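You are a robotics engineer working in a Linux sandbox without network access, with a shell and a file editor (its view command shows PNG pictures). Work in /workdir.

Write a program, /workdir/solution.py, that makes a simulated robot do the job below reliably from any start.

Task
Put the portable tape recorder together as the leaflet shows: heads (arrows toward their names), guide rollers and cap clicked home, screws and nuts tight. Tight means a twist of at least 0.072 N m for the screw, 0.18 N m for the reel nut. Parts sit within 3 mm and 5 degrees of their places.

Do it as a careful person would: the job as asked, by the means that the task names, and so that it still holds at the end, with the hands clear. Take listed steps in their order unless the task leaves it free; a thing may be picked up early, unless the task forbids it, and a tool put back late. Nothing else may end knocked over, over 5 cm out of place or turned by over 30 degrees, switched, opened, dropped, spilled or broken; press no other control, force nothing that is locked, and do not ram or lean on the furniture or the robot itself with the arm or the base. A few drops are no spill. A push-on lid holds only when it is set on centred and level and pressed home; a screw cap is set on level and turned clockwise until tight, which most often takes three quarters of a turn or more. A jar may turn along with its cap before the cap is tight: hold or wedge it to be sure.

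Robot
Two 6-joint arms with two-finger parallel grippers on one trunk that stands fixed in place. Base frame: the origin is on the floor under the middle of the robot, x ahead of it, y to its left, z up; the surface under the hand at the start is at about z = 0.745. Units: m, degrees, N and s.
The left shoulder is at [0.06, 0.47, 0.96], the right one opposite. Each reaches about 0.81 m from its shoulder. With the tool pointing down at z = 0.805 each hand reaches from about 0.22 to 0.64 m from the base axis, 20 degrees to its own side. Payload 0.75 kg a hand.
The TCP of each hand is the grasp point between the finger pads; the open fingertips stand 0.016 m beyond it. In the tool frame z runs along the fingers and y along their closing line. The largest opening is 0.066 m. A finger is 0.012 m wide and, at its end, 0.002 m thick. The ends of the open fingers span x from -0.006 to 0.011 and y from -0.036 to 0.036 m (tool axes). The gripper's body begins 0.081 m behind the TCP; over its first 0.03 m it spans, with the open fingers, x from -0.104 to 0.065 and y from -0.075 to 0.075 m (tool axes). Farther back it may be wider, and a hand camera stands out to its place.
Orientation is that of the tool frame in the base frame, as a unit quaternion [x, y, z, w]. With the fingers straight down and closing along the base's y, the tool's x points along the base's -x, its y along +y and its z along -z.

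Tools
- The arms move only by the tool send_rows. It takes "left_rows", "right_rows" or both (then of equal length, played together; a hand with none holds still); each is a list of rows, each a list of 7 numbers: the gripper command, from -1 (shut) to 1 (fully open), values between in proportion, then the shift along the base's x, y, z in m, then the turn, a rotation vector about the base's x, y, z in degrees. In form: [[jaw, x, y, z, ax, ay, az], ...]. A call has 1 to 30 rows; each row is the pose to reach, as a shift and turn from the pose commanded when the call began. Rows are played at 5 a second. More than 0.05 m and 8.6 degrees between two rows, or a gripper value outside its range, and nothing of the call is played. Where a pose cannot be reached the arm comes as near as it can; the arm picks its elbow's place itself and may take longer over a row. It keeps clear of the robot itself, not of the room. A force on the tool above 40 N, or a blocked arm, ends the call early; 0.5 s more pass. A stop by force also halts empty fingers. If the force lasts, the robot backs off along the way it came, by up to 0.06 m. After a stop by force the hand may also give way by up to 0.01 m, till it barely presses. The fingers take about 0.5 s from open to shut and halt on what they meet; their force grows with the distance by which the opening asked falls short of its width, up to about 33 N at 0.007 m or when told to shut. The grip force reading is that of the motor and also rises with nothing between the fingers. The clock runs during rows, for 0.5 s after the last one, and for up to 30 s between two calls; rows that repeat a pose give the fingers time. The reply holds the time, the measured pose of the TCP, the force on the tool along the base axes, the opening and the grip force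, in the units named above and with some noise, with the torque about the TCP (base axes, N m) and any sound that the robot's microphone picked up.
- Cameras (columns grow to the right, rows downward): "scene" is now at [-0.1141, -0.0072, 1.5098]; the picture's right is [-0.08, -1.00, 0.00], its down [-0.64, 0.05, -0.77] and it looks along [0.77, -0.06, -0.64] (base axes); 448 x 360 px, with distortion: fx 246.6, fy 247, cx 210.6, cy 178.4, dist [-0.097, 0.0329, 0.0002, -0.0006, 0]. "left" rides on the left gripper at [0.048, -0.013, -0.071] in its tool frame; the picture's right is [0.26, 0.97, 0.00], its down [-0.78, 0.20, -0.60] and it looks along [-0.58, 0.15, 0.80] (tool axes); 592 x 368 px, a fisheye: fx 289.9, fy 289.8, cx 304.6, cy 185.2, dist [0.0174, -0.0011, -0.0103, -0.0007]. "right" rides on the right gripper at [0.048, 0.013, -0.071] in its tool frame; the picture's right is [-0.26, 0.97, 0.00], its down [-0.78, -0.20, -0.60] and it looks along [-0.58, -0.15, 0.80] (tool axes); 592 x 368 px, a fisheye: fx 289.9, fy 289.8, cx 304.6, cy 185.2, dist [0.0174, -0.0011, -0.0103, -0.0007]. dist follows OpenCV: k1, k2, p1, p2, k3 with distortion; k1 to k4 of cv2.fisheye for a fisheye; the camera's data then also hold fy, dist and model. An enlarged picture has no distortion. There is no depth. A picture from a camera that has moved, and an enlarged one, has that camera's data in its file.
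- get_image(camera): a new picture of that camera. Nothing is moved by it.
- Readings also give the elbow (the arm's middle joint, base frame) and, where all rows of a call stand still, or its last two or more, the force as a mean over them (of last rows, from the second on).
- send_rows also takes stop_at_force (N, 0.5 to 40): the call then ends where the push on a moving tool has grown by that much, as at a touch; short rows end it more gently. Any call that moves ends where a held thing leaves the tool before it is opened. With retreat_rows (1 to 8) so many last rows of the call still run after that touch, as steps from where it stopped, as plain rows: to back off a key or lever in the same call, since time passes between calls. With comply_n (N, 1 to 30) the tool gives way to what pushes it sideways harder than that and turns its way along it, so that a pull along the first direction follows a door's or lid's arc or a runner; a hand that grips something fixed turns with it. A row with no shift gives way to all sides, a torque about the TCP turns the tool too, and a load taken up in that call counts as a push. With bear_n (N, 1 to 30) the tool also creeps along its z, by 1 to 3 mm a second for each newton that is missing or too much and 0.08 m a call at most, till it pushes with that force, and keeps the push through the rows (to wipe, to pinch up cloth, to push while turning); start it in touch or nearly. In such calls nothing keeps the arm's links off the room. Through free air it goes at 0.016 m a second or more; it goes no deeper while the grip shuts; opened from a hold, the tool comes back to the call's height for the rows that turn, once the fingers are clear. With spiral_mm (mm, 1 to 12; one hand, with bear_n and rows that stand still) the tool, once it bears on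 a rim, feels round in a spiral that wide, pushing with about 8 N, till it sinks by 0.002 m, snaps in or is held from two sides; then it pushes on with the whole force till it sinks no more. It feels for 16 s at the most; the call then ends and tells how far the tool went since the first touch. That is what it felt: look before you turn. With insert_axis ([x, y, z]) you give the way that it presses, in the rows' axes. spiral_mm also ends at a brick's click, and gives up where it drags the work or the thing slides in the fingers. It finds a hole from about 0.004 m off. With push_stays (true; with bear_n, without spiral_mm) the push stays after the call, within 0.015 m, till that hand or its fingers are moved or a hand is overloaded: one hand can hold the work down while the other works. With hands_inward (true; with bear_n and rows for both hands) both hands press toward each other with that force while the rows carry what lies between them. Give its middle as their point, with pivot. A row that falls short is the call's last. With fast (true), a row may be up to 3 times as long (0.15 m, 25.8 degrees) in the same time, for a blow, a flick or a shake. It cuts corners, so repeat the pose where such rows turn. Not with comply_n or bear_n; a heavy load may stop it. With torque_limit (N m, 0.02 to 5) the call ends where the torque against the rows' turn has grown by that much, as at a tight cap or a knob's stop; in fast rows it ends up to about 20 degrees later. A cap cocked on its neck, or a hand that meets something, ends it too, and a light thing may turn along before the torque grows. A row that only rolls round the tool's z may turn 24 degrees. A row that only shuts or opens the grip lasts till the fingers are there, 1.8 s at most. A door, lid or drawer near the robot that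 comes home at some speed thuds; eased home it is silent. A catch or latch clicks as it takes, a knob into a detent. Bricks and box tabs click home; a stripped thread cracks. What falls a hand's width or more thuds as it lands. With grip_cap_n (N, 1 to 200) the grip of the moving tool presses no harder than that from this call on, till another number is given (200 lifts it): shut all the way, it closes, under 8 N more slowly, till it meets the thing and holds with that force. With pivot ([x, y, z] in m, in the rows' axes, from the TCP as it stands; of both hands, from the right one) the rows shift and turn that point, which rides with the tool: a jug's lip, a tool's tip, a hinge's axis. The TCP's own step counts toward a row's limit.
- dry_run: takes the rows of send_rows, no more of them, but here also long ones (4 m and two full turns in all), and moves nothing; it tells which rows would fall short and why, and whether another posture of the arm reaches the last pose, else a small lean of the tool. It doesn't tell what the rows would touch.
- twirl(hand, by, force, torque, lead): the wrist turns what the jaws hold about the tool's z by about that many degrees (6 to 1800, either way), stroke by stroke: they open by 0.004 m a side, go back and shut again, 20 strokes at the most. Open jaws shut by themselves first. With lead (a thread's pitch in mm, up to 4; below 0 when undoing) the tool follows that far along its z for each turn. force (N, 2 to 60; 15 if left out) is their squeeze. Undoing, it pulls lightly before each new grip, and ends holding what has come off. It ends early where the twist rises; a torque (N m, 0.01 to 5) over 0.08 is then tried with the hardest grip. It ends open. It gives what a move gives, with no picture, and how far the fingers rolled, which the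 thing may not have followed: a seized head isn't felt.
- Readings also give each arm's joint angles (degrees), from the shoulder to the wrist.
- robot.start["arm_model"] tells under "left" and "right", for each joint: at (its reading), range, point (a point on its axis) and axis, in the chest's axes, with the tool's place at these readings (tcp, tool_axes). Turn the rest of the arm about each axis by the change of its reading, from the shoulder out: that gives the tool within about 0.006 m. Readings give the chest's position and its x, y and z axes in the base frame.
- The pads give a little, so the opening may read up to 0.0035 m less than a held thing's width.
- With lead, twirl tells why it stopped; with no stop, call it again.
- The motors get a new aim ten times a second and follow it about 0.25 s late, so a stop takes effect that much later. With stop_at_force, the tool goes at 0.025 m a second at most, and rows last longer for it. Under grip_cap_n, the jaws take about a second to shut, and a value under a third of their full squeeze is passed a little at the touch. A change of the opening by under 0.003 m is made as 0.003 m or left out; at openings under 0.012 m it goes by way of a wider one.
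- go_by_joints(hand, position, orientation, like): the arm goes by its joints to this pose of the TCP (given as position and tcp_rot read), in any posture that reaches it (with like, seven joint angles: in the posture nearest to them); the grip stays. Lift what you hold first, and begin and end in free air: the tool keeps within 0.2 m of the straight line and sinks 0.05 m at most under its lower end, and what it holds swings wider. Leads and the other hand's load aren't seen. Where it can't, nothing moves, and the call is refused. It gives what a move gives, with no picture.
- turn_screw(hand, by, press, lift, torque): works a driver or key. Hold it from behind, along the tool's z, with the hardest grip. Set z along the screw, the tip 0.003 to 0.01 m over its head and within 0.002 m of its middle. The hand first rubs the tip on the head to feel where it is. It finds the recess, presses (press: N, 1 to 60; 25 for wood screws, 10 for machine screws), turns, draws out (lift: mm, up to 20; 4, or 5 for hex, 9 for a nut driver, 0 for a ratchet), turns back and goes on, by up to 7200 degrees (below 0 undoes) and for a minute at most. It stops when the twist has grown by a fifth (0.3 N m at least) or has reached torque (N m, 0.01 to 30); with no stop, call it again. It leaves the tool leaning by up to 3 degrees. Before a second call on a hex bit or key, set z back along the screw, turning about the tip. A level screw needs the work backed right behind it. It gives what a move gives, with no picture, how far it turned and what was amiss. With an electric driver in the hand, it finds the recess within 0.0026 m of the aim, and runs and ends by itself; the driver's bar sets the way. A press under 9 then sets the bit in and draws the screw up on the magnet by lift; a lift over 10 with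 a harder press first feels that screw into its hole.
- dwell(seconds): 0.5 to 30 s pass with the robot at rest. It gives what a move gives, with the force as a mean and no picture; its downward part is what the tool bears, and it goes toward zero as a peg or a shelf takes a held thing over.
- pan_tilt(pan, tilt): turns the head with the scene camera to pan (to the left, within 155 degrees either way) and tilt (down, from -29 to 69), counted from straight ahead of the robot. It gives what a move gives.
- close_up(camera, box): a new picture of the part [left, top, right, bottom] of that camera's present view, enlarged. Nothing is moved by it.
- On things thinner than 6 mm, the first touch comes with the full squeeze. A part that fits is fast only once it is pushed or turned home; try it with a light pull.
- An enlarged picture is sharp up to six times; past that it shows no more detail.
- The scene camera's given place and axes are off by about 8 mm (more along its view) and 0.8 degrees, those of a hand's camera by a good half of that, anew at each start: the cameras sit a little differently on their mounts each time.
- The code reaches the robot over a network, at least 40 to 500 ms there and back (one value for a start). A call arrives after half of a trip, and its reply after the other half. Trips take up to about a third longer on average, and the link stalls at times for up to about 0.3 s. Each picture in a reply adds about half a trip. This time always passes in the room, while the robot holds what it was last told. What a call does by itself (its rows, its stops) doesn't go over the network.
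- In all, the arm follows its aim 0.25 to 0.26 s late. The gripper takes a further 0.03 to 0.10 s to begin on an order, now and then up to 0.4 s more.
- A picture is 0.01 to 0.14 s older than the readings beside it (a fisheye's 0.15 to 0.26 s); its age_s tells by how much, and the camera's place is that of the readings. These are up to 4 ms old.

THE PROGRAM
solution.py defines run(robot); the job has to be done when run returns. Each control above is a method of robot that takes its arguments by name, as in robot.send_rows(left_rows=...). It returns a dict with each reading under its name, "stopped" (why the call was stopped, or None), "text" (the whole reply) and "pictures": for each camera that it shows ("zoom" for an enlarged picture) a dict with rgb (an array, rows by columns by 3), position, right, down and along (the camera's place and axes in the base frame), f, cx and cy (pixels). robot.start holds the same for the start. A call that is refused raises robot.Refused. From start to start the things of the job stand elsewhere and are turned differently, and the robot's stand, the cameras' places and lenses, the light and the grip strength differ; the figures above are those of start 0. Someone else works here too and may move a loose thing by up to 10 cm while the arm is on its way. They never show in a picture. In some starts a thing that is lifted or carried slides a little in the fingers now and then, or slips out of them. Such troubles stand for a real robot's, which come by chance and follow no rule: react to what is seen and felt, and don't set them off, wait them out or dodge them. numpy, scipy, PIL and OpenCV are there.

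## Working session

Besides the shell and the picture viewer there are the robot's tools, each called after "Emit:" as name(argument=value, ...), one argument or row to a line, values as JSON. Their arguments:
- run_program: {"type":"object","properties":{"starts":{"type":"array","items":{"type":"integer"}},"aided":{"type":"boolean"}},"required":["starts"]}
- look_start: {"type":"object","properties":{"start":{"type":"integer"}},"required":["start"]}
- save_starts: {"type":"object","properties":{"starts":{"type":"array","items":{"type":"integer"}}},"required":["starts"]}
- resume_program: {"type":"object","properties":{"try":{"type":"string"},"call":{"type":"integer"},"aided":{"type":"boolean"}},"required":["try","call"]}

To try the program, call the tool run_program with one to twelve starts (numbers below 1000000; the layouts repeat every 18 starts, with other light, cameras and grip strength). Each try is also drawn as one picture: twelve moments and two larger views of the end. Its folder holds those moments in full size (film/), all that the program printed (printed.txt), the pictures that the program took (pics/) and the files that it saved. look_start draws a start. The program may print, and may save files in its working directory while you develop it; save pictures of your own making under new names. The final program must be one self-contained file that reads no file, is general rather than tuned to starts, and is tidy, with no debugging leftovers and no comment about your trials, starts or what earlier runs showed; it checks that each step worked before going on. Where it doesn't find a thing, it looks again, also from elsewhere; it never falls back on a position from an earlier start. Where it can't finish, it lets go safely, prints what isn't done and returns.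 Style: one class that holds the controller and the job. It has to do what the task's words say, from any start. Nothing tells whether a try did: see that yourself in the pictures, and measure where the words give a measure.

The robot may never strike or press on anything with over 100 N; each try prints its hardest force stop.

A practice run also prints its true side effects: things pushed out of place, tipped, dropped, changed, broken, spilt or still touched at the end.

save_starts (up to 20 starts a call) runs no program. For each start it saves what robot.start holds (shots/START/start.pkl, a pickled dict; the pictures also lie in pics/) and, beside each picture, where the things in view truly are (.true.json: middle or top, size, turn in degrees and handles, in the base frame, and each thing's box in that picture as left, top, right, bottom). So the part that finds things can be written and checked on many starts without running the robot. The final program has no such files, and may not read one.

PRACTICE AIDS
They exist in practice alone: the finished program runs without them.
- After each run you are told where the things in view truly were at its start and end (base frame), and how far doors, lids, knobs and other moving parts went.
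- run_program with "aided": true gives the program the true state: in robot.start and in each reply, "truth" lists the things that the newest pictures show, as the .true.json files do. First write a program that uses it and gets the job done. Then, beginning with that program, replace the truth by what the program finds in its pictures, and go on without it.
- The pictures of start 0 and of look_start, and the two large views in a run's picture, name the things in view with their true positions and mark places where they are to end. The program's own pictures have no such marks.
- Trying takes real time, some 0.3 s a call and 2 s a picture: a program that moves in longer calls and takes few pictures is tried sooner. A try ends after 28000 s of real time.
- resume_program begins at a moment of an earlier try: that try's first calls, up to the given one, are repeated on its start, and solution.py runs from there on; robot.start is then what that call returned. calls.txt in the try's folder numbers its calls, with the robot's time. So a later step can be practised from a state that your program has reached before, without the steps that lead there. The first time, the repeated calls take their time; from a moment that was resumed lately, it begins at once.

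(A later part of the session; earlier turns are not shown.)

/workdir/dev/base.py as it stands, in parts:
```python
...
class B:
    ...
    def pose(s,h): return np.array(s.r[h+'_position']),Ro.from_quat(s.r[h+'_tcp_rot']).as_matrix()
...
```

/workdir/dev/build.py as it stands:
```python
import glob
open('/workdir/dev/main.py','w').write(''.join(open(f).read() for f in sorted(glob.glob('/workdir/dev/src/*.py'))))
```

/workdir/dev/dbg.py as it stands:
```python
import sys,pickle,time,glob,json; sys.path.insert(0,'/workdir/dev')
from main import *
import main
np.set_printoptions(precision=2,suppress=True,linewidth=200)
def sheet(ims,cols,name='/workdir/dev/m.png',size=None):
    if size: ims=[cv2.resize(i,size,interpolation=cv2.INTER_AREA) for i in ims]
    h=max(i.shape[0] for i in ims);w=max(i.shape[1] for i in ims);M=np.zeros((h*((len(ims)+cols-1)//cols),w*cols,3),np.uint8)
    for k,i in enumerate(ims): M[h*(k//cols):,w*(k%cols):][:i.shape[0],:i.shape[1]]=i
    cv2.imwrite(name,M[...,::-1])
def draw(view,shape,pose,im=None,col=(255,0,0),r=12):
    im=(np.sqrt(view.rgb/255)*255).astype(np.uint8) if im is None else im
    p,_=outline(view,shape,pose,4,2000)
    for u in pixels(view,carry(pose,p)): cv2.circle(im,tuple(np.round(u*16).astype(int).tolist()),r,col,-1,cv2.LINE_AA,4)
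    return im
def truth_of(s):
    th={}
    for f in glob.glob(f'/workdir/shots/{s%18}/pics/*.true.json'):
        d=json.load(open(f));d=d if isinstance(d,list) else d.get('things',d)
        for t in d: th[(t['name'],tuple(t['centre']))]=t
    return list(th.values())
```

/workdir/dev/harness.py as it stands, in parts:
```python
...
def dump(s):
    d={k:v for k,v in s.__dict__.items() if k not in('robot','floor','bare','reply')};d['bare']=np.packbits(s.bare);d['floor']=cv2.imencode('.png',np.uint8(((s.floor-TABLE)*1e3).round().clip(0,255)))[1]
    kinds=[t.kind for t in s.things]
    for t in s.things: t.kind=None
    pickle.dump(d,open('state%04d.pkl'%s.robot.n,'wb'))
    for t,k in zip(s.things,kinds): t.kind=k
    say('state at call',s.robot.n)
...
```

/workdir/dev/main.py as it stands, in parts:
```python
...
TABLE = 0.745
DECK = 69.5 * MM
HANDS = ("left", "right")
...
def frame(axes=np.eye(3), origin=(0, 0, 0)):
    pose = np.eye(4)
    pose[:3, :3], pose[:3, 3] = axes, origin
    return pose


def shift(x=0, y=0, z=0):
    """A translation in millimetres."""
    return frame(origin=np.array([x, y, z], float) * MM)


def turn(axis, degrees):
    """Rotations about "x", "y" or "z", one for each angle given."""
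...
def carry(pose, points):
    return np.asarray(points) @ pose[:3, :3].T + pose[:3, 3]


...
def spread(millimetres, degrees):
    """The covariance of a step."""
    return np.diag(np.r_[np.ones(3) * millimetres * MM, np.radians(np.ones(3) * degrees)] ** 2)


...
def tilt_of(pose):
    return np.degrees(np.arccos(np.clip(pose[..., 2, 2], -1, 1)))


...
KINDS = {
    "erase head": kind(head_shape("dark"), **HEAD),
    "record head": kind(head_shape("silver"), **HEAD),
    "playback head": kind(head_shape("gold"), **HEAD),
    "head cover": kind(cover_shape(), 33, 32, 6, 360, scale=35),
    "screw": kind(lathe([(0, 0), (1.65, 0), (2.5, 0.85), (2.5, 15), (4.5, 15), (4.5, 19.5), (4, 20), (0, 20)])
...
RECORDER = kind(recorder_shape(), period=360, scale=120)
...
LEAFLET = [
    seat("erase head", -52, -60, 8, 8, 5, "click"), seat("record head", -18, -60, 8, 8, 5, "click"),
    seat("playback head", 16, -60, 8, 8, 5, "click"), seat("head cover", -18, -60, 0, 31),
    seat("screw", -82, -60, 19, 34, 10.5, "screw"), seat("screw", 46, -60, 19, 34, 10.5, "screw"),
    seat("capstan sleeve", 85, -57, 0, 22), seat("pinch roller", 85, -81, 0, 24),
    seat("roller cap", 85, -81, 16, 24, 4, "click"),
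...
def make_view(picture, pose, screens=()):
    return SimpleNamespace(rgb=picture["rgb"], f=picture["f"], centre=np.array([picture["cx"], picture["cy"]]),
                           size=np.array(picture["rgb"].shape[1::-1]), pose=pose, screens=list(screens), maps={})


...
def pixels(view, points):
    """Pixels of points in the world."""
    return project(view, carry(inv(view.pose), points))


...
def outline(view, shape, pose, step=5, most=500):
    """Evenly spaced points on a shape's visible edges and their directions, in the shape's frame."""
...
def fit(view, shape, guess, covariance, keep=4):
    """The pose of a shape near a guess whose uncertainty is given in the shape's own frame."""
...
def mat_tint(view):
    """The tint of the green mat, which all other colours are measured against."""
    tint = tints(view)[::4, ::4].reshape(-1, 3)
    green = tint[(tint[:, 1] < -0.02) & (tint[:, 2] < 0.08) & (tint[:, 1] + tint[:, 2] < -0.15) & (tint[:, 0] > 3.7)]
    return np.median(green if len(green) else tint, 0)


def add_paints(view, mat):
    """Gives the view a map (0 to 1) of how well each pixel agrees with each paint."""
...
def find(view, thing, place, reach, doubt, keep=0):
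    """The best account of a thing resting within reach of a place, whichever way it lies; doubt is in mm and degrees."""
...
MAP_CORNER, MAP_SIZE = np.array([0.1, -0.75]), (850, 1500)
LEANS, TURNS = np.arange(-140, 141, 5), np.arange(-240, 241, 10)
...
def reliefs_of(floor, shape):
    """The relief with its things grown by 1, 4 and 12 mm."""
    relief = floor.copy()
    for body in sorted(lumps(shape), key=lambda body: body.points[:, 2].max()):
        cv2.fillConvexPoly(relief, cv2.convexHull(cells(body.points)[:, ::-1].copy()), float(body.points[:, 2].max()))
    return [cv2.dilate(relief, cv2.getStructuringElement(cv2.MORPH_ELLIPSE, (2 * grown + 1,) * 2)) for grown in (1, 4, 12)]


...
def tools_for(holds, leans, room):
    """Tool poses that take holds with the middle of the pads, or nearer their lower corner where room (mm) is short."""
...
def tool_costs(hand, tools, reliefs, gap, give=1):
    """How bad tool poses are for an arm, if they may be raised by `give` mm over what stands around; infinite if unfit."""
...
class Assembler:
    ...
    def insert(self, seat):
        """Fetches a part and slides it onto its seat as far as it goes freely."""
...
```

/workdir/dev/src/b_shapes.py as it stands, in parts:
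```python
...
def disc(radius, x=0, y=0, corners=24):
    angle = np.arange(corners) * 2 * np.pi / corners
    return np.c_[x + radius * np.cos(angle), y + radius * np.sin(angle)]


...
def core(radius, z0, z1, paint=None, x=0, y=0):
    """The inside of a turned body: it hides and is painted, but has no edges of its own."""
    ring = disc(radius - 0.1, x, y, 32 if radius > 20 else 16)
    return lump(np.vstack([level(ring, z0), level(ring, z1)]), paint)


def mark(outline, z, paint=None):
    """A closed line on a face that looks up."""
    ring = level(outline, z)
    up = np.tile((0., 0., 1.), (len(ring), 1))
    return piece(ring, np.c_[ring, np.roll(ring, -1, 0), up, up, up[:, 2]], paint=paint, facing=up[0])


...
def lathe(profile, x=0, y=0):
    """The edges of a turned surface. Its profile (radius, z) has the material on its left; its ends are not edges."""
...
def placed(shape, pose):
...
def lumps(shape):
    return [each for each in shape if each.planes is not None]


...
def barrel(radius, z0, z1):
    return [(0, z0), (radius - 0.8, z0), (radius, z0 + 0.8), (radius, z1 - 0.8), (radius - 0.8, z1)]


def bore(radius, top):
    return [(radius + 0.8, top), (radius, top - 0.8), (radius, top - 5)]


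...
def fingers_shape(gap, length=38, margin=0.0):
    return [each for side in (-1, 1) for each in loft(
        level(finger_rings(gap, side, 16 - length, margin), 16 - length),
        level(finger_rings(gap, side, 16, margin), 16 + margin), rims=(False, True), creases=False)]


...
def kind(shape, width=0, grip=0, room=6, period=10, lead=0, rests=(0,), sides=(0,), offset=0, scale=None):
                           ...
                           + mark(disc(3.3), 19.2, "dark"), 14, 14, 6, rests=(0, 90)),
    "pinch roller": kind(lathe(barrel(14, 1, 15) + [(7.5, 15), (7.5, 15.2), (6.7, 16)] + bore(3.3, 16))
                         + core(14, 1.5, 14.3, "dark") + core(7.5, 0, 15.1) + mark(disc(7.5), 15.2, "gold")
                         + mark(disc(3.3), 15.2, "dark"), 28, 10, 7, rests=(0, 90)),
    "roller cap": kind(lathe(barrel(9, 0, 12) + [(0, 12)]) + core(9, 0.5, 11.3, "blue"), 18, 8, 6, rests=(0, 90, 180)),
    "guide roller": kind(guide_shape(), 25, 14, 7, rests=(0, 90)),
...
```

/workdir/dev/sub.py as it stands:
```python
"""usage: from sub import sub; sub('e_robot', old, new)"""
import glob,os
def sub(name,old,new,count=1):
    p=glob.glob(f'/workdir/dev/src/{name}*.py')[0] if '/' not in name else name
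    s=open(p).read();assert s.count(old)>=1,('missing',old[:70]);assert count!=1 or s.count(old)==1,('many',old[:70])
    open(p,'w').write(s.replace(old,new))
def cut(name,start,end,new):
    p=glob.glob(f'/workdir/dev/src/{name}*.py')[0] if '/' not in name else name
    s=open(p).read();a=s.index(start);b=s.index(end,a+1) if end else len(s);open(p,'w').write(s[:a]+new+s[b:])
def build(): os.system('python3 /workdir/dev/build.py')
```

View /tmp/m.png

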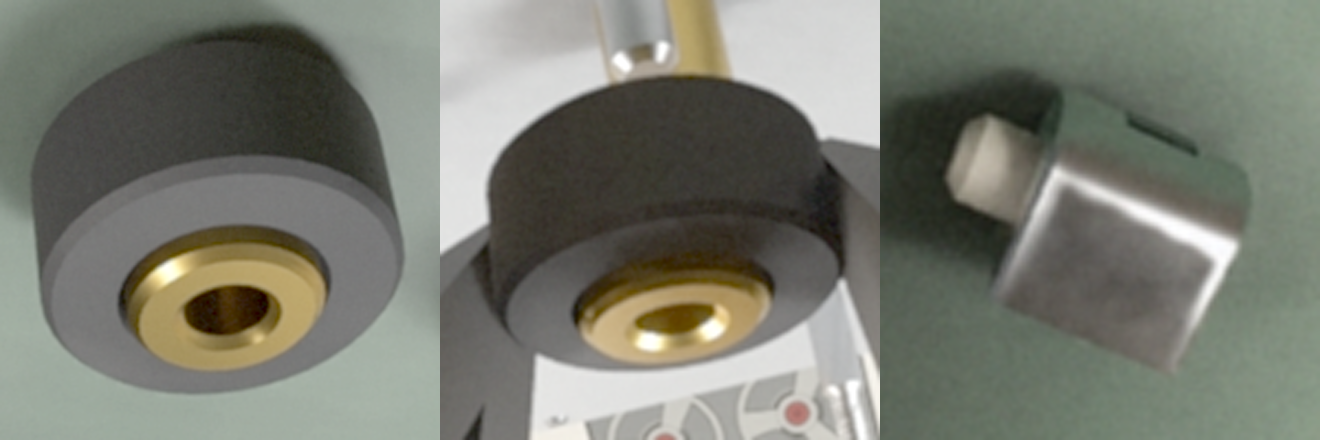

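```bash
cd /workdir/dev; sed -n 1,40p ba.py; grep -n -B1 "rest pinch" ../runs/021_start41/log.txt ../runs/01[0-9]*/log.txt | cut -c1-150 | head -12
```

```text
from base import *; from vis import *
from scipy.optimize import least_squares
np.set_printoptions(precision=2,suppress=True,linewidth=200)
def shifted(cov,T):
    """cov given in frame A; T = pose of A in B; returns cov in B"""
    R,p=T[:3,:3],T[:3,3];A=np.zeros((6,6));A[:3,:3]=A[3:,3:]=R;A[:3,3:]=np.cross(p,R.T).T;return A@cov@A.T
def tool_of(l):
    h=l['cam'];r=l['r'];return frame(Ro.from_quat(r[h+'_tcp_rot']).as_matrix(),r[h+'_position'])
def bundle(build,D,free,views,rounds=3,reach=5,sig=3.,pose_sd=(20,8)):
    """views: dict(pic,T,screens,arg); build(D,arg)->model"""
    D0=dict(D)
    for it in range(rounds):
        obs=[]
        for v in views:
            m=build(D,v.get('arg'));e=np.vstack([x[0] for x in m])
            p,t,w=outline(v['pic'],m,v['T'],v.get('screens',()),3,1200)
            P,u,n=normals(v['pic'],v['T'],p,t);off,s=probe(v['pic'],u,n,reach)
            like=s*np.exp(-.5*(off/(reach*.5))**2);k=like.argmax(1);i=np.arange(len(k));ok=like[i,k]>.15
            d=e[:,3:6]-e[:,:3];f=(((p[:,None]-e[:,:3])*d).sum(2)/(d*d).sum(1).clip(1e-16)).clip(0,1)
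            idx=np.linalg.norm(p[:,None]-e[:,:3]-f[...,None]*d,axis=2).argmin(1)
            obs.append((idx[ok],f[i,idx][ok],(u+n*off[i,k][:,None])[ok],n[ok]))
        def rv(v,o,e,T):
            idx,f,q,n=o;p=e[idx,:3]+(e[idx,3:6]-e[idx,:3])*f[:,None];return ((project(v['pic'],carry(T,p))-q)*n).sum(1)
        groups=sorted({v.get('group',i) for i,v in enumerate(views)},key=str);gi=[groups.index(v.get('group',i)) for i,v in enumerate(views)]
        for gn in range(3):
            def E(D,cache={}): 
                c={};return [c.setdefault(str(v.get('arg')),None) if False else np.vstack([x[0] for x in build(D,v.get('arg'))]) if 'arg' in v or k==0 else None for k,v in enumerate(views)]
            def allr(D):
                es=E(D);es=[e if e is not None else es[0] for e in es];return es,np.concatenate([rv(v,o,e,v['T']) for v,o,e in zip(views,obs,es)])
            es,r=allr(D);N=len(free)+6*len(groups);J=np.zeros((len(r),N))
            for a,k in enumerate(free):
                r2=allr({**D,k:D[k]+1e-3})[1];J[:,a]=(r2-r)/1e-3
            s=0
            for v,o,e,g in zip(views,obs,es,gi):
                m=len(o[0])
                for a in range(6): J[s:s+m,len(free)+6*g+a]=(rv(v,o,e,nudged(v['T'],1e-6*np.eye(6)[a]))-r[s:s+m])/1e-6
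                s+=m
            w=1/(1+(r/1.)**2);Pn=np.diag(np.r_[np.ones(len(free))/sig**2,np.tile(1/np.diag(spread(*pose_sd)),len(groups))])
            H=J.T@(J*w[:,None])+Pn;x=-np.linalg.solve(H,J.T@(w*r)+Pn@np.r_[[D[k]-D0[k] for k in free],np.zeros(6*len(groups))])
            for a,k in enumerate(free): D[k]+=x[a]
../runs/021_start41/log.txt-56-   134 look right -> v012
../runs/021_start41/log.txt:57:   134   rest pinch roller True 0.83 moved [ 1.59  0.25 -0.59] at [ 431.59 -185.75  751.96] tilt 0.44
--
../runs/021_start41/log.txt-59-   137 look right -> v013
../runs/021_start41/log.txt:60:   137   rest pinch roller True 0.63 moved [-0.02  0.44  0.81] at [ 431.57 -185.31  752.77] tilt 0.61
--
../runs/011_start23/log.txt-81-   138 look right -> v013
../runs/011_start23/log.txt:82:   138   rest pinch roller True 0.82 moved [ 2.55  5.71 -2.05] at [ 432.55 -180.29  750.5 ] tilt 0.71
--
../runs/011_start23/log.txt-84-   142 look right -> v014
../runs/011_start23/log.txt:85:   142   rest pinch roller True 0.63 moved [0.54 0.79 0.7 ] at [ 433.09 -179.5   751.19] tilt 2.65
```

```bash
cd /workdir/dev; cat > t_dim.py <<'EOF'
from dbg import *
def load(f,name):
    d=pickle.load(open('/workdir/runs/'+f+'.pkl','rb'));v=make_view(d,d['pose'],placed(fingers_shape(d['gap'],75,1),d['tool']));k=KINDS[name]
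    c=[t[1] for t in d['things'] if t[0]==name and not t[2] and not t[3]];p=min(c,key=lambda p:np.linalg.norm(p[:3,3]-d['tool'][:3,3]))
    add_paints(v,mat_tint(v));r=find(v,k,np.r_[carry(p,k.middle)[:2],TABLE],.02,((2,2,1.5),(.3,.3,6)));return v,r.pose
def tune(build,D,V,steps=(.6,.3,.15)):
    def sc(D): return np.mean([fit(v,build(D),p,spread(1.2,(.3,.3,1)),0).score for v,p in V])
    best=sc(D);print('start',best)
    for st in steps:
        for _ in range(2):
            for k in D:
                for s in (st,-st):
                    while (x:=sc({**D,k:D[k]+s}))>best+1e-3: best=x;D[k]+=s
    print(best,{k:round(x,2) for k,x in D.items()});ims=[]
    for v,p in V:
        f=fit(v,build(D),p,spread(1.2,(1.5,1.5,1)),0);print(round(f.score,2),tilt_of(f.pose).round(1),(f.pose[2,3]-TABLE)*1e3)
        c=np.int32(pixels(v,carry(f.pose,(0,0,.008))));im=draw(v,build(D),f.pose,r=6);ims.append(im[max(c[1]-110,0):c[1]+110,c[0]-110:c[0]+110])
    sheet(ims,3,'/tmp/m.png',(440,440))
if __name__=='__main__':
    V=[load(f,'pinch roller') for f in ('021_start42/v012','021_start42/v013','021_start41/v012','021_start41/v013','011_start23/v013','011_start23/v014')]
    def build(D):
        return (lathe(barrel(D['R'],D['z0'],D['z1'])+[(D['ri'],D['z1']),(D['ri']-.8,D['z1']-.8)])+lathe([(D['h'],D['z1']-.5),(D['h'],15.2),(D['h']-.8,16)]+bore(D['b'],16))+core(D['R'],D['z0']+.8,D['z1']-.8)+core(D['h'],0,15.1))
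    tune(build,dict(R=14,z0=1.5,z1=14.5,ri=8.2,h=7.5,b=3.3),V)
EOF
python3 t_dim.py
```

```text
start 0.786786811056952
0.8723852728985855 {'R': 14, 'z0': 1.8, 'z1': 13.9, 'ri': 8.2, 'h': 7.5, 'b': 3.3}
0.85 0.2 0.15955007356605044
0.91 0.3 0.36927863476965417
0.83 0.4 0.40984649867470413
0.86 0.3 0.5130631819042497
0.87 0.5 -1.523523023020057
0.91 0.1 -1.0663727894892894
```

View /tmp/m.png

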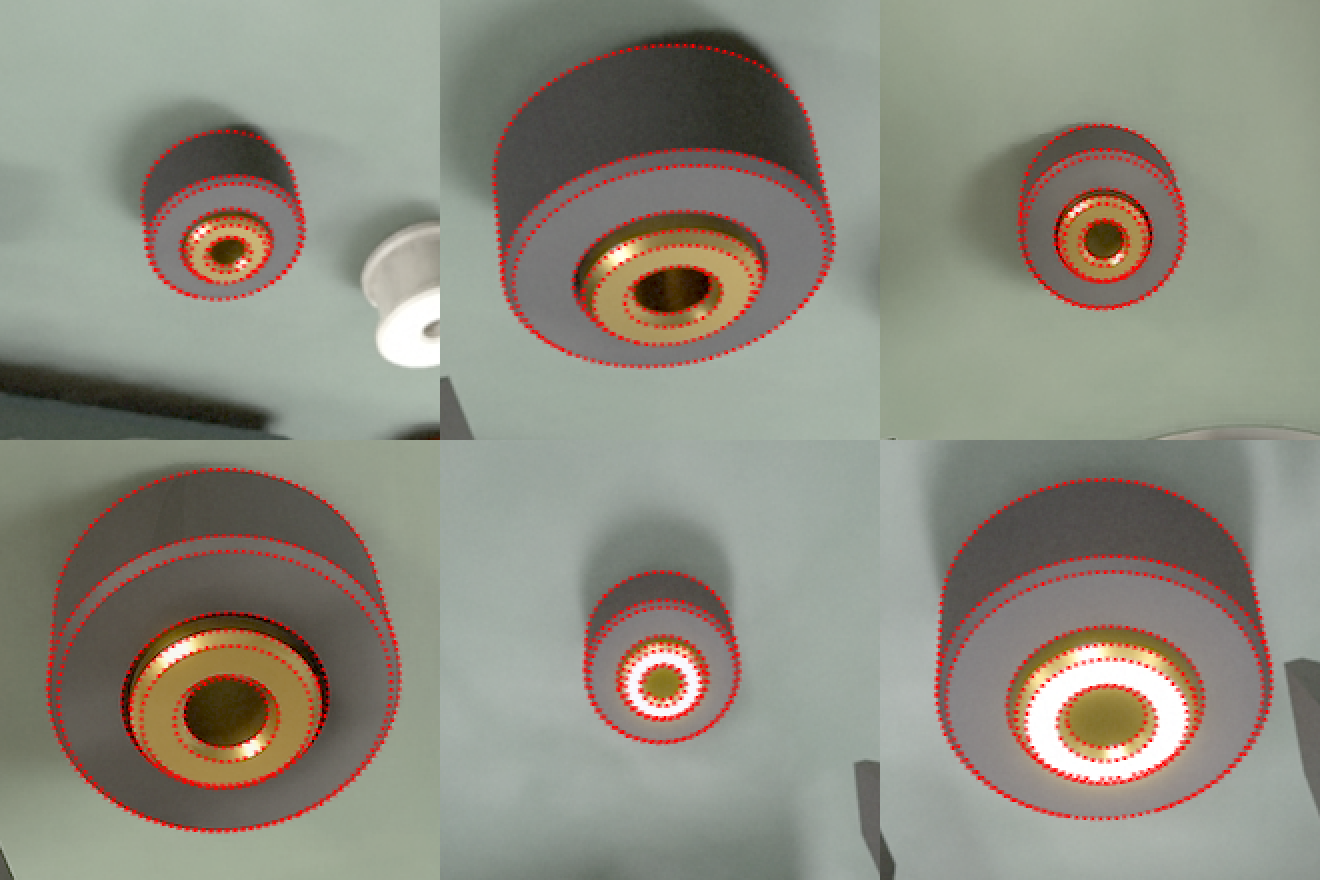

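```bash
cd /workdir/dev; python3 - <<'EOF'
from sub import *
cut('b_shapes','    "pinch roller": kind(','    "roller cap"','''    "pinch roller": kind(lathe(barrel(14, 2, 14) + [(8.3, 14), (7.5, 13.2)]) + lathe(barrel(7.5, 13, 16)[2:] + bore(3.3, 16))
                         + core(14, 2.5, 13.3, "dark") + core(7.5, 0, 15.1) + mark(disc(7.5), 15.2, "gold")
                         + mark(disc(3.3), 15.2, "dark"), 28, 9, 6, rests=(0, 90)),
''')
build()
EOF
cat > /tmp/lst.py <<'EOF'
import glob,re,collections,sys
R=collections.defaultdict(list)
for f in sorted(glob.glob('/workdir/runs/0[12]*/log.txt')):
    v=None
    for l in open(f):
        m=re.search(r'-> (v\d+)',l)
        if m: v=m[1]
        m=re.search(r'rest (.*) (True|False) ([\d.]+)',l)
        if m: R[m[1]].append((f.split('/')[-2]+'/'+v,float(m[3])))
import pickle;pickle.dump(dict(R),open('/tmp/rests.pkl','wb'))
for k,v in R.items(): print(k,[x[1] for x in v])
EOF
python3 /tmp/lst.py; cat > /tmp/z.py <<'EOF'
import sys;sys.path.insert(0,"/workdir/dev")
from t_dim import *
R=pickle.load(open('/tmp/rests.pkl','rb'));ims=[]
for n,i in (('reel nut',-1),('screw',-1),('guide roller',-1),('record head',-1),('playback head',-1),('capstan sleeve',-1)):
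    v,p=load(R[n][i][0],n);k=KINDS[n];c=np.int32(pixels(v,carry(p,k.middle)));r=int(k.radius*1.1*v.f/np.linalg.norm(v.pose[:3,3]-p[:3,3]))
    z=440/(2*r);big=make_view(dict(rgb=cv2.warpAffine(v.rgb,np.c_[z*np.eye(2),220-z*c],(440,440),flags=cv2.INTER_CUBIC),f=v.f*z,cx=220+z*(v.centre[0]-c[0]),cy=220+z*(v.centre[1]-c[1])),v.pose)
    im=(np.sqrt(big.rgb/255)*255).astype(np.uint8);pts,_=outline(big,k.shape,p,9,2000)
    for u in pixels(big,carry(p,pts)): cv2.circle(im,tuple(np.round(u*16).astype(int).tolist()),18,(0,0,255),-1,cv2.LINE_AA,4)
    ims.append(im)
sheet(ims,3,'/tmp/m.png')
EOF
python3 /tmp/z.py
```

```text
capstan sleeve [0.8, 0.86, 0.83, 0.89, 0.8, 0.8]
pinch roller [0.82, 0.63, 0.83, 0.63, 0.72, 0.59]
roller cap [0.9, 0.71, 0.89, 0.82]
guide roller [0.75, 0.75, 0.71, 0.71, 0.72, 0.7]
reel table [0.9, 0.91, 0.89, 0.9, 0.88, 0.85]
empty reel [0.82, 0.82, 0.83, 0.79, 0.83, 0.8]
reel nut [0.84, 0.65, 0.81, 0.63]
record head [0.53, 0.73, 0.74, 0.72, 0.68, 0.72, 0.71, 0.76, 0.68, 0.71]
playback head [0.64, 0.75, 0.75, 0.75, 0.76, 0.65, 0.69, 0.62]
head cover [0.63, 0.46, 0.4, 0.98, 0.86, 0.92, 0.96]
screw [0.58, 0.52, 0.7, 0.62, 0.54]
```

View /tmp/m.png

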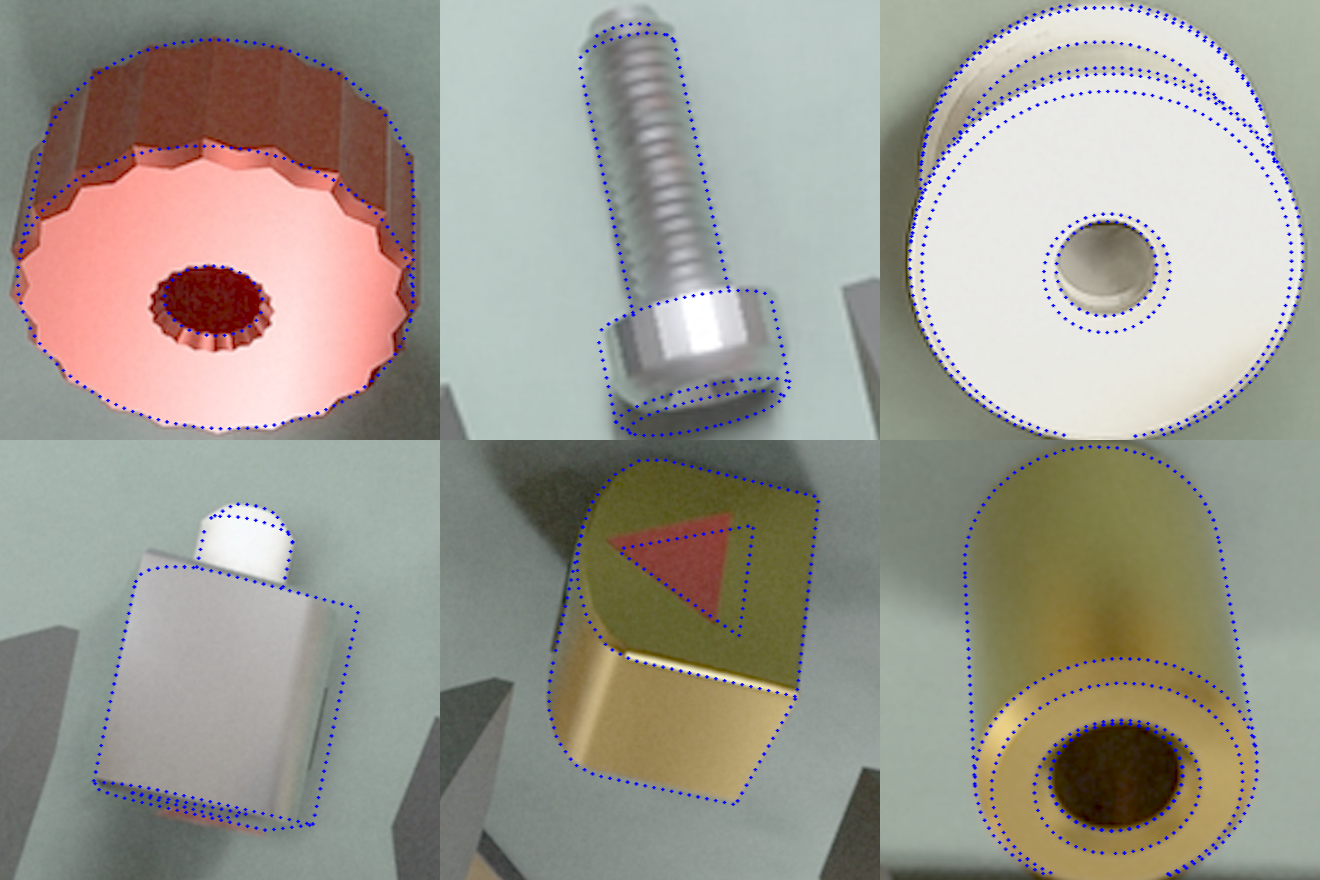

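```bash
cd /workdir/runs; f(){ grep -vE "  rec |fingers|state at|settle|  grip|File|\^\^|r=f| rest " $1/log.txt | cut -c1-150 | sed 's/  */ /g; s/ M \[.*//; s/push None//; s/grip at.*slid//' | awk '/look/{v=$NF;next} /INSPECT|held/{print $0,v;next} {print}'; }; f 021_start60 | sed -n '/= record/,$p' | head -100
```

```text
 81 ===== record head
 81 TAKE record head left lean 60 cost 2.02 rise 0.0 last True end [ 0.54 -0.02 0.82] -12 0
 95 TAKE record head left lean 55 cost 3.82 rise 0.0 last True end [ 0.54 -0.02 0.82] 168 0
 146 held 0.8  [ 0.46 0.31 -0.21] [ 0.1 1.3 -0.6] gap 16.6 v010
 153 held 0.84  [-0.12 0.08 0.1 ] [-0.4 -0.1 -0.4] gap 16.6 v011
 163 slide 3  [-1.29 0.63 9.04] 0.1 F [-4. 6. 2.]
 164 slide 3  [-0.27 1.26 8.48] 0.2 F [-3. 6. 2.]
 169 slide 17 push 3 [-0.26 1.13 8.19] 0.1 F [ 8. -10. -3.]
 170 slide 3  [0.33 1.27 8.56] 0.6 F [-0. 2. 3.]
 174 slide 17 push 3 [-0.44 -1.28 7.2 ] 0.3 F [ 2. -4. 0.]
 176 slide 3  [-0.37 -1.04 7.25] 0.3 F [-8. 9. 5.]
 180 slide 17 push 3 [-0.21 -0.94 6.64] 0.5 F [-0. -2. 1.]
 182 slide 3  [-0.12 -0.94 6.4 ] 0.4 F [-6. 4. 5.]
 184 held 0.7  [0.49 0.01 0.42] [-0.4 0.2 -1. ] gap 16.6 v012
 190 held 0.75  [ 0.02 0.01 -0.07] [-0. -0. -0.] gap 16.6 v013
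 198 slide 3  [ 2. -0.77 6.77] 0.3 F [-2. 0. 2.]
 199 slide 3  [ 2.07 -0.03 6.59] 0.6 F [-2. 2. 3.]
 203 slide 17 push 3 [-0.18 -0.47 5.1 ] 0.1 F [ 0. -5. 1.]
 208 INSPECT record head 0.63 [-0.42 -0.64 6.46] yaw -97.95 tilt 4.77 truth [([-0.1, -1.2, 7.4], 167.0, 7)] v014
 220 INSPECT record head 0.71 [-0.46 -0.85 6.61] yaw -99.19 tilt 4.79 truth [([-0.1, -1.2, 7.4], 167.0, 7)] v015
 234 swing 14 push 2 [-2.26 1.22 16.32] F [-4. -2. 2.]
 235 press 3 push 10 [-2.38 1.04 14.96] F [1. 1. 9.]
 236 press 3 push 14 [-2.4 1.12 14.72] F [ 4. 4. 14.]
 238 press 3 push 18 [-2.52 1.09 14.58] F [ 5. 5. 18.]
 239 press 3 push 22 [-2.63 0.97 14.41] F [ 2. 3. 22.]
 241 press 3 push 26 [-2.58 0.98 14.1 ] F [ 8. 7. 26.]
 242 press 2  [-2.55 0.75 14.02] F [-4. -0. -1.]
 246 INSPECT record head 0.74 [ 0.64 -0.41 7.04] yaw 0.19 tilt 5.17 truth [([0.9, -0.1, 7.4], -93.0, 4)] v016
 251 INSPECT record head 0.66 [ 0.46 -0.44 6.4 ] yaw 0.05 tilt 4.1 truth [([0.9, -0.1, 7.4], -93.0, 4)] v017
 267 press 3 push 10 [-7.1 -0.07 29.16] F [-2. -2. 13.]
 269 press 3 push 17 [-8.98 -0.94 28.26] F [-0. 1. 20.]
 270 press 3 push 24 [-10.65 -1.28 27.72] F [ 5. 7. 26.]
 272 press 3 push 30 [-11.74 -1.54 27.13] F [ 5. 4. 35.]
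 274 !! stopped in row 3 (right hand): the force on the tool passed its limit at 40 N (the readings are from after the stop); the commanded pose i
 274 press 3 push 37 [-14.28 -2.08 28.09] F [ 1. -0. -1.]
 276 press 2  [-15.08 -1.95 27.77] F [1. 1. 2.]
 279 INSPECT record head 0.71 [-0.53 -1.16 4.27] yaw 1.78 tilt 6.28 truth [([-1.1, -1.2, 4.4], -92.0, 8)] v018
 285 INSPECT record head 0.66 [-0.73 -0.29 2.65] yaw 0.56 tilt 5.9 truth [([-1.1, -1.2, 4.4], -92.0, 8)] v019
 300 swing 2 push 2 [-0.02 4.49 11.18] F [-4. -7. 3.]
 301 press 3 push 10 [ 0.14 4.5 11.09] F [-1. 0. 13.]
 303 press 3 push 14 [ 0.13 4.38 10.97] F [ 0. 1. 16.]
 304 press 3 push 18 [ 0.18 4.32 10.55] F [ 4. 3. 19.]
 304 ## 173 ['heard: snap']
 306 press 3 push 22 [0.05 4.59 8.34] F [-1. -4. 21.]
 307 press 2  [-0.15 4.67 8.06] F [-4. -4. 3.]
 311 INSPECT record head 0.64 [-0.11 -0.52 0.56] yaw -0.24 tilt 3.51 truth [([-0.1, -1.2, 2.4], -93.0, 5)] v020
 311 ===== playback head
 311 TAKE playback head left lean -55 cost 4.67 rise 0.0 last True end [ 0.54 -0.05 0.82] -12 0
 324 TAKE playback head left lean -55 cost 3.52 rise 0.0 last True end [ 0.54 -0.05 0.82] 168 0
 365 held 0.66  [-0.4 0.17 -0.15] [0.1 1.3 1.1] gap 16.9 v024
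 369 held 0.65  [-0.04 -0.01 0.07] [ 0.2 -0. 0.1] gap 16.6 v025
 380 slide 3  [0.19 0.23 6.25] 0.8 F [-1. -3. 5.]
 381 slide 3  [0.14 0.28 6.19] 0.7 F [-3. 1. 6.]
 386 slide 17 push 3 [0.04 0.1 6.05] 0.1 F [-0. -1. 1.]
 387 slide 3  [0.06 0.26 5.97] 0.3 F [-9. 12. 7.]
 392 INSPECT playback head 0.74 [-0.05 -0.13 6.79] yaw -99.57 tilt 0.76 truth [([-0.1, 0.0, 7.4], 168.0, 0)] v026
 406 INSPECT playback head 0.65 [-0.01 -0.03 6.49] yaw -99.61 tilt 0.93 truth [([-0.1, 0.0, 7.4], 168.0, 0)] v027
 420 swing 3 push 2 [-4.58 -0.75 14.87] F [-4. -2. 3.]
 423 INSPECT playback head 0.29 [ 0. -0.72 13.44] yaw -92.87 tilt 3.04 truth [([1.2, -7.9, 4.4], -145.0, 90)] v028
 430 INSPECT playback head 0.04 [-0.09 0.01 11.27] yaw -96.61 tilt 1.17 truth [([1.2, -7.9, 4.4], -145.0, 90)] v029
 452 swing 14 push 2 [-6.4 -4.5 5.9] F [-2. -1. 10.]
 453 press 3 push 10 [-7.85 -4.5 6.03] F [ 3. 2. 26.]
 455 press 3 push 14 [-9.22 -4.22 6.36] F [ 6. 3. 28.]
 456 press 3 push 18 [-10.56 -4.11 6.65] F [ 6. 5. 33.]
 458 press 3 push 22 [-11.85 -4.03 6.87] F [-0. 1. 35.]
 460 !! stopped in row 3 (right hand): the force on the tool passed its limit at 40 N (the readings are from after the stop); the commanded pose i
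 460 press 3 push 26 [-14.31 -4.25 7.97] F [9. 6. 5.]
 462 press 2  [-15.52 -3. 8.99] F [-0. -1. 17.]
 466 INSPECT playback head 0.3 [ 0.85 -0.45 7.11] yaw 1.0 tilt 2.97 truth [([-7.8, -38.3, -3.6], -22.0, 90)] v030
 471 INSPECT playback head 0.13 [-0.05 -0.18 6.01] yaw 0.72 tilt 1.43 truth [([-7.8, -38.3, -3.6], -22.0, 90)] v031
 482 press 3 push 10 [-1.7 -4.9 5.45] F [-1. -1. 7.]
 484 press 3 push 17 [-1.8 -4.78 5.35] F [-0. -1. 21.]
 485 press 3 push 24 [-1.85 -4.7 5.25] F [ 2. 1. 31.]
 487 press 3 push 30 [-1.9 -4.75 5.27] F [ 2. 1. 37.]
 489 !! stopped in row 3 (right hand): the force on the tool passed its limit at 44 N (the readings are from after the stop); the commanded pose i
 489 press 3 push 37 [-3.8 -7.85 5.55] F [-3. -2. -0.]
 490 press 2  [-3.85 -7.81 5.3 ] F [-4. -5. 4.]
 494 INSPECT playback head 0.17 [0.41 0.46 5.98] yaw -1.15 tilt 4.03 truth [([-7.8, -38.3, -3.6], -22.0, 90)] v032
 500 INSPECT playback head 0.1 [-0.1 -0. 6.1] yaw -1.0 tilt 0.28 truth [([-7.8, -38.3, -3.6], -22.0, 90)] v033
 516 swing 2 push 2 [-0.56 4.86 14.61] F [ 5. 7. -2.]
 518 press 3 push 10 [ 1.1 1.91 10.84] F [2. 2. 0.]
 519 press 3 push 14 [ 2.65 -1.5 6.39] F [-2. 0. 6.]
 521 press 3 push 18 [ 2.89 -1.66 6.41] F [ 5. 6. 10.]
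 522 press 3 push 22 [ 2.91 -1.75 6.42] F [10. 9. 14.]
 523 press 3 push 26 [ 3.21 -2.01 6.12] F [ 7. 8. 17.]
 525 press 2  [ 2.45 -1.39 8.31] F [ 2. 3. -2.]
 528 INSPECT playback head 0.09 [-0.03 -0.02 5.93] yaw -0.31 tilt 0.13 truth [([-7.8, -38.3, -3.6], -22.0, 90)] v034
 535 INSPECT playback head 0.12 [-0.13 -0.58 1.28] yaw -0.47 tilt 3.93 truth [([-7.8, -38.3, -3.6], -22.0, 90)] v035
 551 press 3 push 10 [-2.68 -4.01 5.37] F [0. 1. 4.]
 553 press 3 push 17 [-2.79 -3.84 5.24] F [ 2. 2. 21.]
 554 press 3 push 24 [-2.8 -3.97 5.35] F [-2. -2. 25.]
 556 press 3 push 30 [-2.89 -4.08 5.23] F [ 4. 5. 33.]
 557 press 3 push 37 [-2.81 -4.08 5.35] F [-1. -1. 37.]
 558 press 2  [-2.82 -4.24 5.4 ] F [-3. -2. 1.]
 562 INSPECT playback head 0.14 [0.14 0.56 5.66] yaw -5.22 tilt 3.94 truth [([-7.8, -38.3, -3.6], -22.0, 90)] v036
 567 INSPECT playback head 0.25 [-0.1 -0.83 5.85] yaw -5.47 tilt 4.49 truth [([-7.8, -38.3, -3.6], -22.0, 90)] v037
 574 swing 2 push 2 [-4.67 -4.27 6.46] F [-7. -3. 2.]
 575 press 3 push 10 [-5.42 -4.33 6.02] F [-4. -3. 12.]
 577 press 3 push 14 [-5.44 -4.22 6. ] F [ 1. 0. 18.]
 578 press 3 push 18 [-5.5 -4.25 6.13] F [-4. -2. 20.]
```

```bash
cd /workdir/dev; grep -h -E "truth|RESULT|snap" ../runs/01[678]_start5/log.txt | cut -c1-110 | tail -22; cat > /tmp/z.py <<'EOF'
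import sys;sys.path.insert(0,"/workdir/dev")
from dbg import *
k=KINDS['erase head'];floor=np.full(MAP_SIZE,TABLE,np.float32)
for s in range(18):
    t=[t for t in truth_of(s) if 'tape' in t['name']][0];R=frame(origin=[*t['centre'][:2],TABLE+DECK])@turn('z',t['yaw'])@shift(0,5.5);sc=placed(lumps(RECORDER.shape),R);out=[]
    for seat in LEAFLET[:3]:
        rel=reliefs_of(floor,sc);tools=tools_for(((R@seat.pose@turn('z',[-10,0,10]))[:,None]@k.holds)[:,:,None],LEANS,k.room)
        c=np.stack([tool_costs(h,tools,rel,27) for h in HANDS]);d=(-tools[...,:3,2])@R[:3,:3];ok=(abs(LEANS)>=35)
        out.append(' '.join('%4.1f'%np.where(m&ok,c,np.inf).min() for m in (d[...,0]<-.4,d[...,0]>.4,d[...,1]<-.4,d[...,1]>.4)))
        sc+=placed(lumps(k.shape),R@seat.pose)
    print('%2d'%s,' | '.join(out))
EOF
python3 /tmp/z.py
```

```text
 0  1.8  0.3  0.4  inf |  inf  0.3  0.3  inf |  inf  0.3  0.7  inf
 1  0.3  0.9  0.6  inf |  0.3  0.4  0.4  inf |  0.4  0.3  0.7  inf
 2  0.3  0.3  0.6  inf |  0.3  0.3  0.3  inf |  0.7  0.3  0.7  inf
 3  0.3  0.3  0.5  inf |  0.5  0.3  0.3  inf |  1.5  0.3  0.7  inf
 4  2.2  inf  inf  inf |  inf  inf  inf  inf |  inf  inf  inf  inf
 5  0.3  1.3  0.5  inf |  0.3  0.4  0.3  inf |  0.3  0.3  0.7  inf
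 6  0.5  1.0  0.9  inf |  1.5  0.4  0.4  inf |  3.3  0.3  0.7  inf
 7  0.3  0.3  0.6  inf |  0.3  0.3  0.3  inf |  0.7  0.3  0.7  inf
 8  0.3  1.0  0.5  inf |  0.3  0.4  0.3  inf |  0.3  0.3  0.7  inf
 9  0.3  0.3  0.6  inf |  0.8  0.3  0.3  inf |  2.1  0.3  0.8  inf
10  0.8  inf  0.4  inf |  1.5  inf  0.3  inf |  2.2  inf  0.9  inf
11  0.3  0.3  0.5  inf |  0.3  0.3  0.3  inf |  0.3  0.3  0.7  inf
12  0.3  1.0  0.7  inf |  0.5  0.6  0.3  inf |  1.6  0.4  0.8  inf
13  0.3  0.6  0.5  inf |  0.3  0.3  0.3  inf |  0.3  0.3  0.7  inf
14  0.3  inf  0.5  inf |  0.3  inf  0.3  inf |  0.4  1.4  0.7  inf
15  0.3  inf  0.5  inf |  0.3  0.9  0.3  inf |  0.3  0.4  0.7  inf
16  0.3  0.3  0.6  inf |  0.4  0.3  0.3  inf |  0.9  0.3  0.7  inf
17  0.3  0.4  0.5  inf |  0.3  0.3  0.3  inf |  0.4  0.3  0.7  inf
```

```bash
cd /workdir/dev; cat >> t_dim.py <<'EOF'
def zoomed(v,point,r,S=440):
    c=pixels(v,point);z=S/(2*r*1e-3*v.f/np.linalg.norm(v.pose[:3,3]-point))
    return make_view(dict(rgb=cv2.warpAffine(v.rgb,np.c_[z*np.eye(2),S/2-z*c],(S,S),flags=cv2.INTER_CUBIC),f=v.f*z,cx=S/2+z*(v.centre[0]-c[0]),cy=S/2+z*(v.centre[1]-c[1])),v.pose,v.screens)
def over(v,shape,p,middle,r,S=440):
    big=zoomed(v,carry(p,middle),r,S);im=(np.sqrt(big.rgb/255)*255).astype(np.uint8);pts,_=outline(big,shape,p,9,2000)
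    for u in pixels(big,carry(p,pts)): cv2.circle(im,tuple(np.round(u*16).astype(int).tolist()),16,(0,0,255),-1,cv2.LINE_AA,4)
    return im
def load2(f,name):
    """held or fitted"""
    d=pickle.load(open('/workdir/runs/'+f+'.pkl','rb'));v=make_view(d,d['pose'],placed(fingers_shape(d['gap'],75,1),d['tool']));k=KINDS[name]
    p=[(d['tool'] if t[3] else d['rec'])@t[1] for t in d['things'] if t[0]==name and (t[2] or t[3])][-1]
    return v,fit(v,k.shape,p,spread(1.5,(3,3,4)),4).pose
EOF
python3 - <<'EOF'
s=open('/workdir/dev/t_dim.py').read();a=s.index("if __name__");b=s.index("def zoomed");open('/workdir/dev/t_dim.py','w').write(s[:a]+s[b:])
EOF
cat > /tmp/z.py <<'EOF'
import sys;sys.path.insert(0,"/workdir/dev")
from t_dim import *
ims=[]
for f,n in (('v011','record'),('v015','record'),('v020','record'),('v025','playback'),('v026','playback'),('v027','playback')):
    v,p=load2('021_start60/'+f,n+' head');k=KINDS[n+' head'];ims.append(over(v,k.shape,p,k.middle,19))
sheet(ims,3,'/tmp/m.png')
EOF
python3 /tmp/z.py
```

```text
(no output)
```

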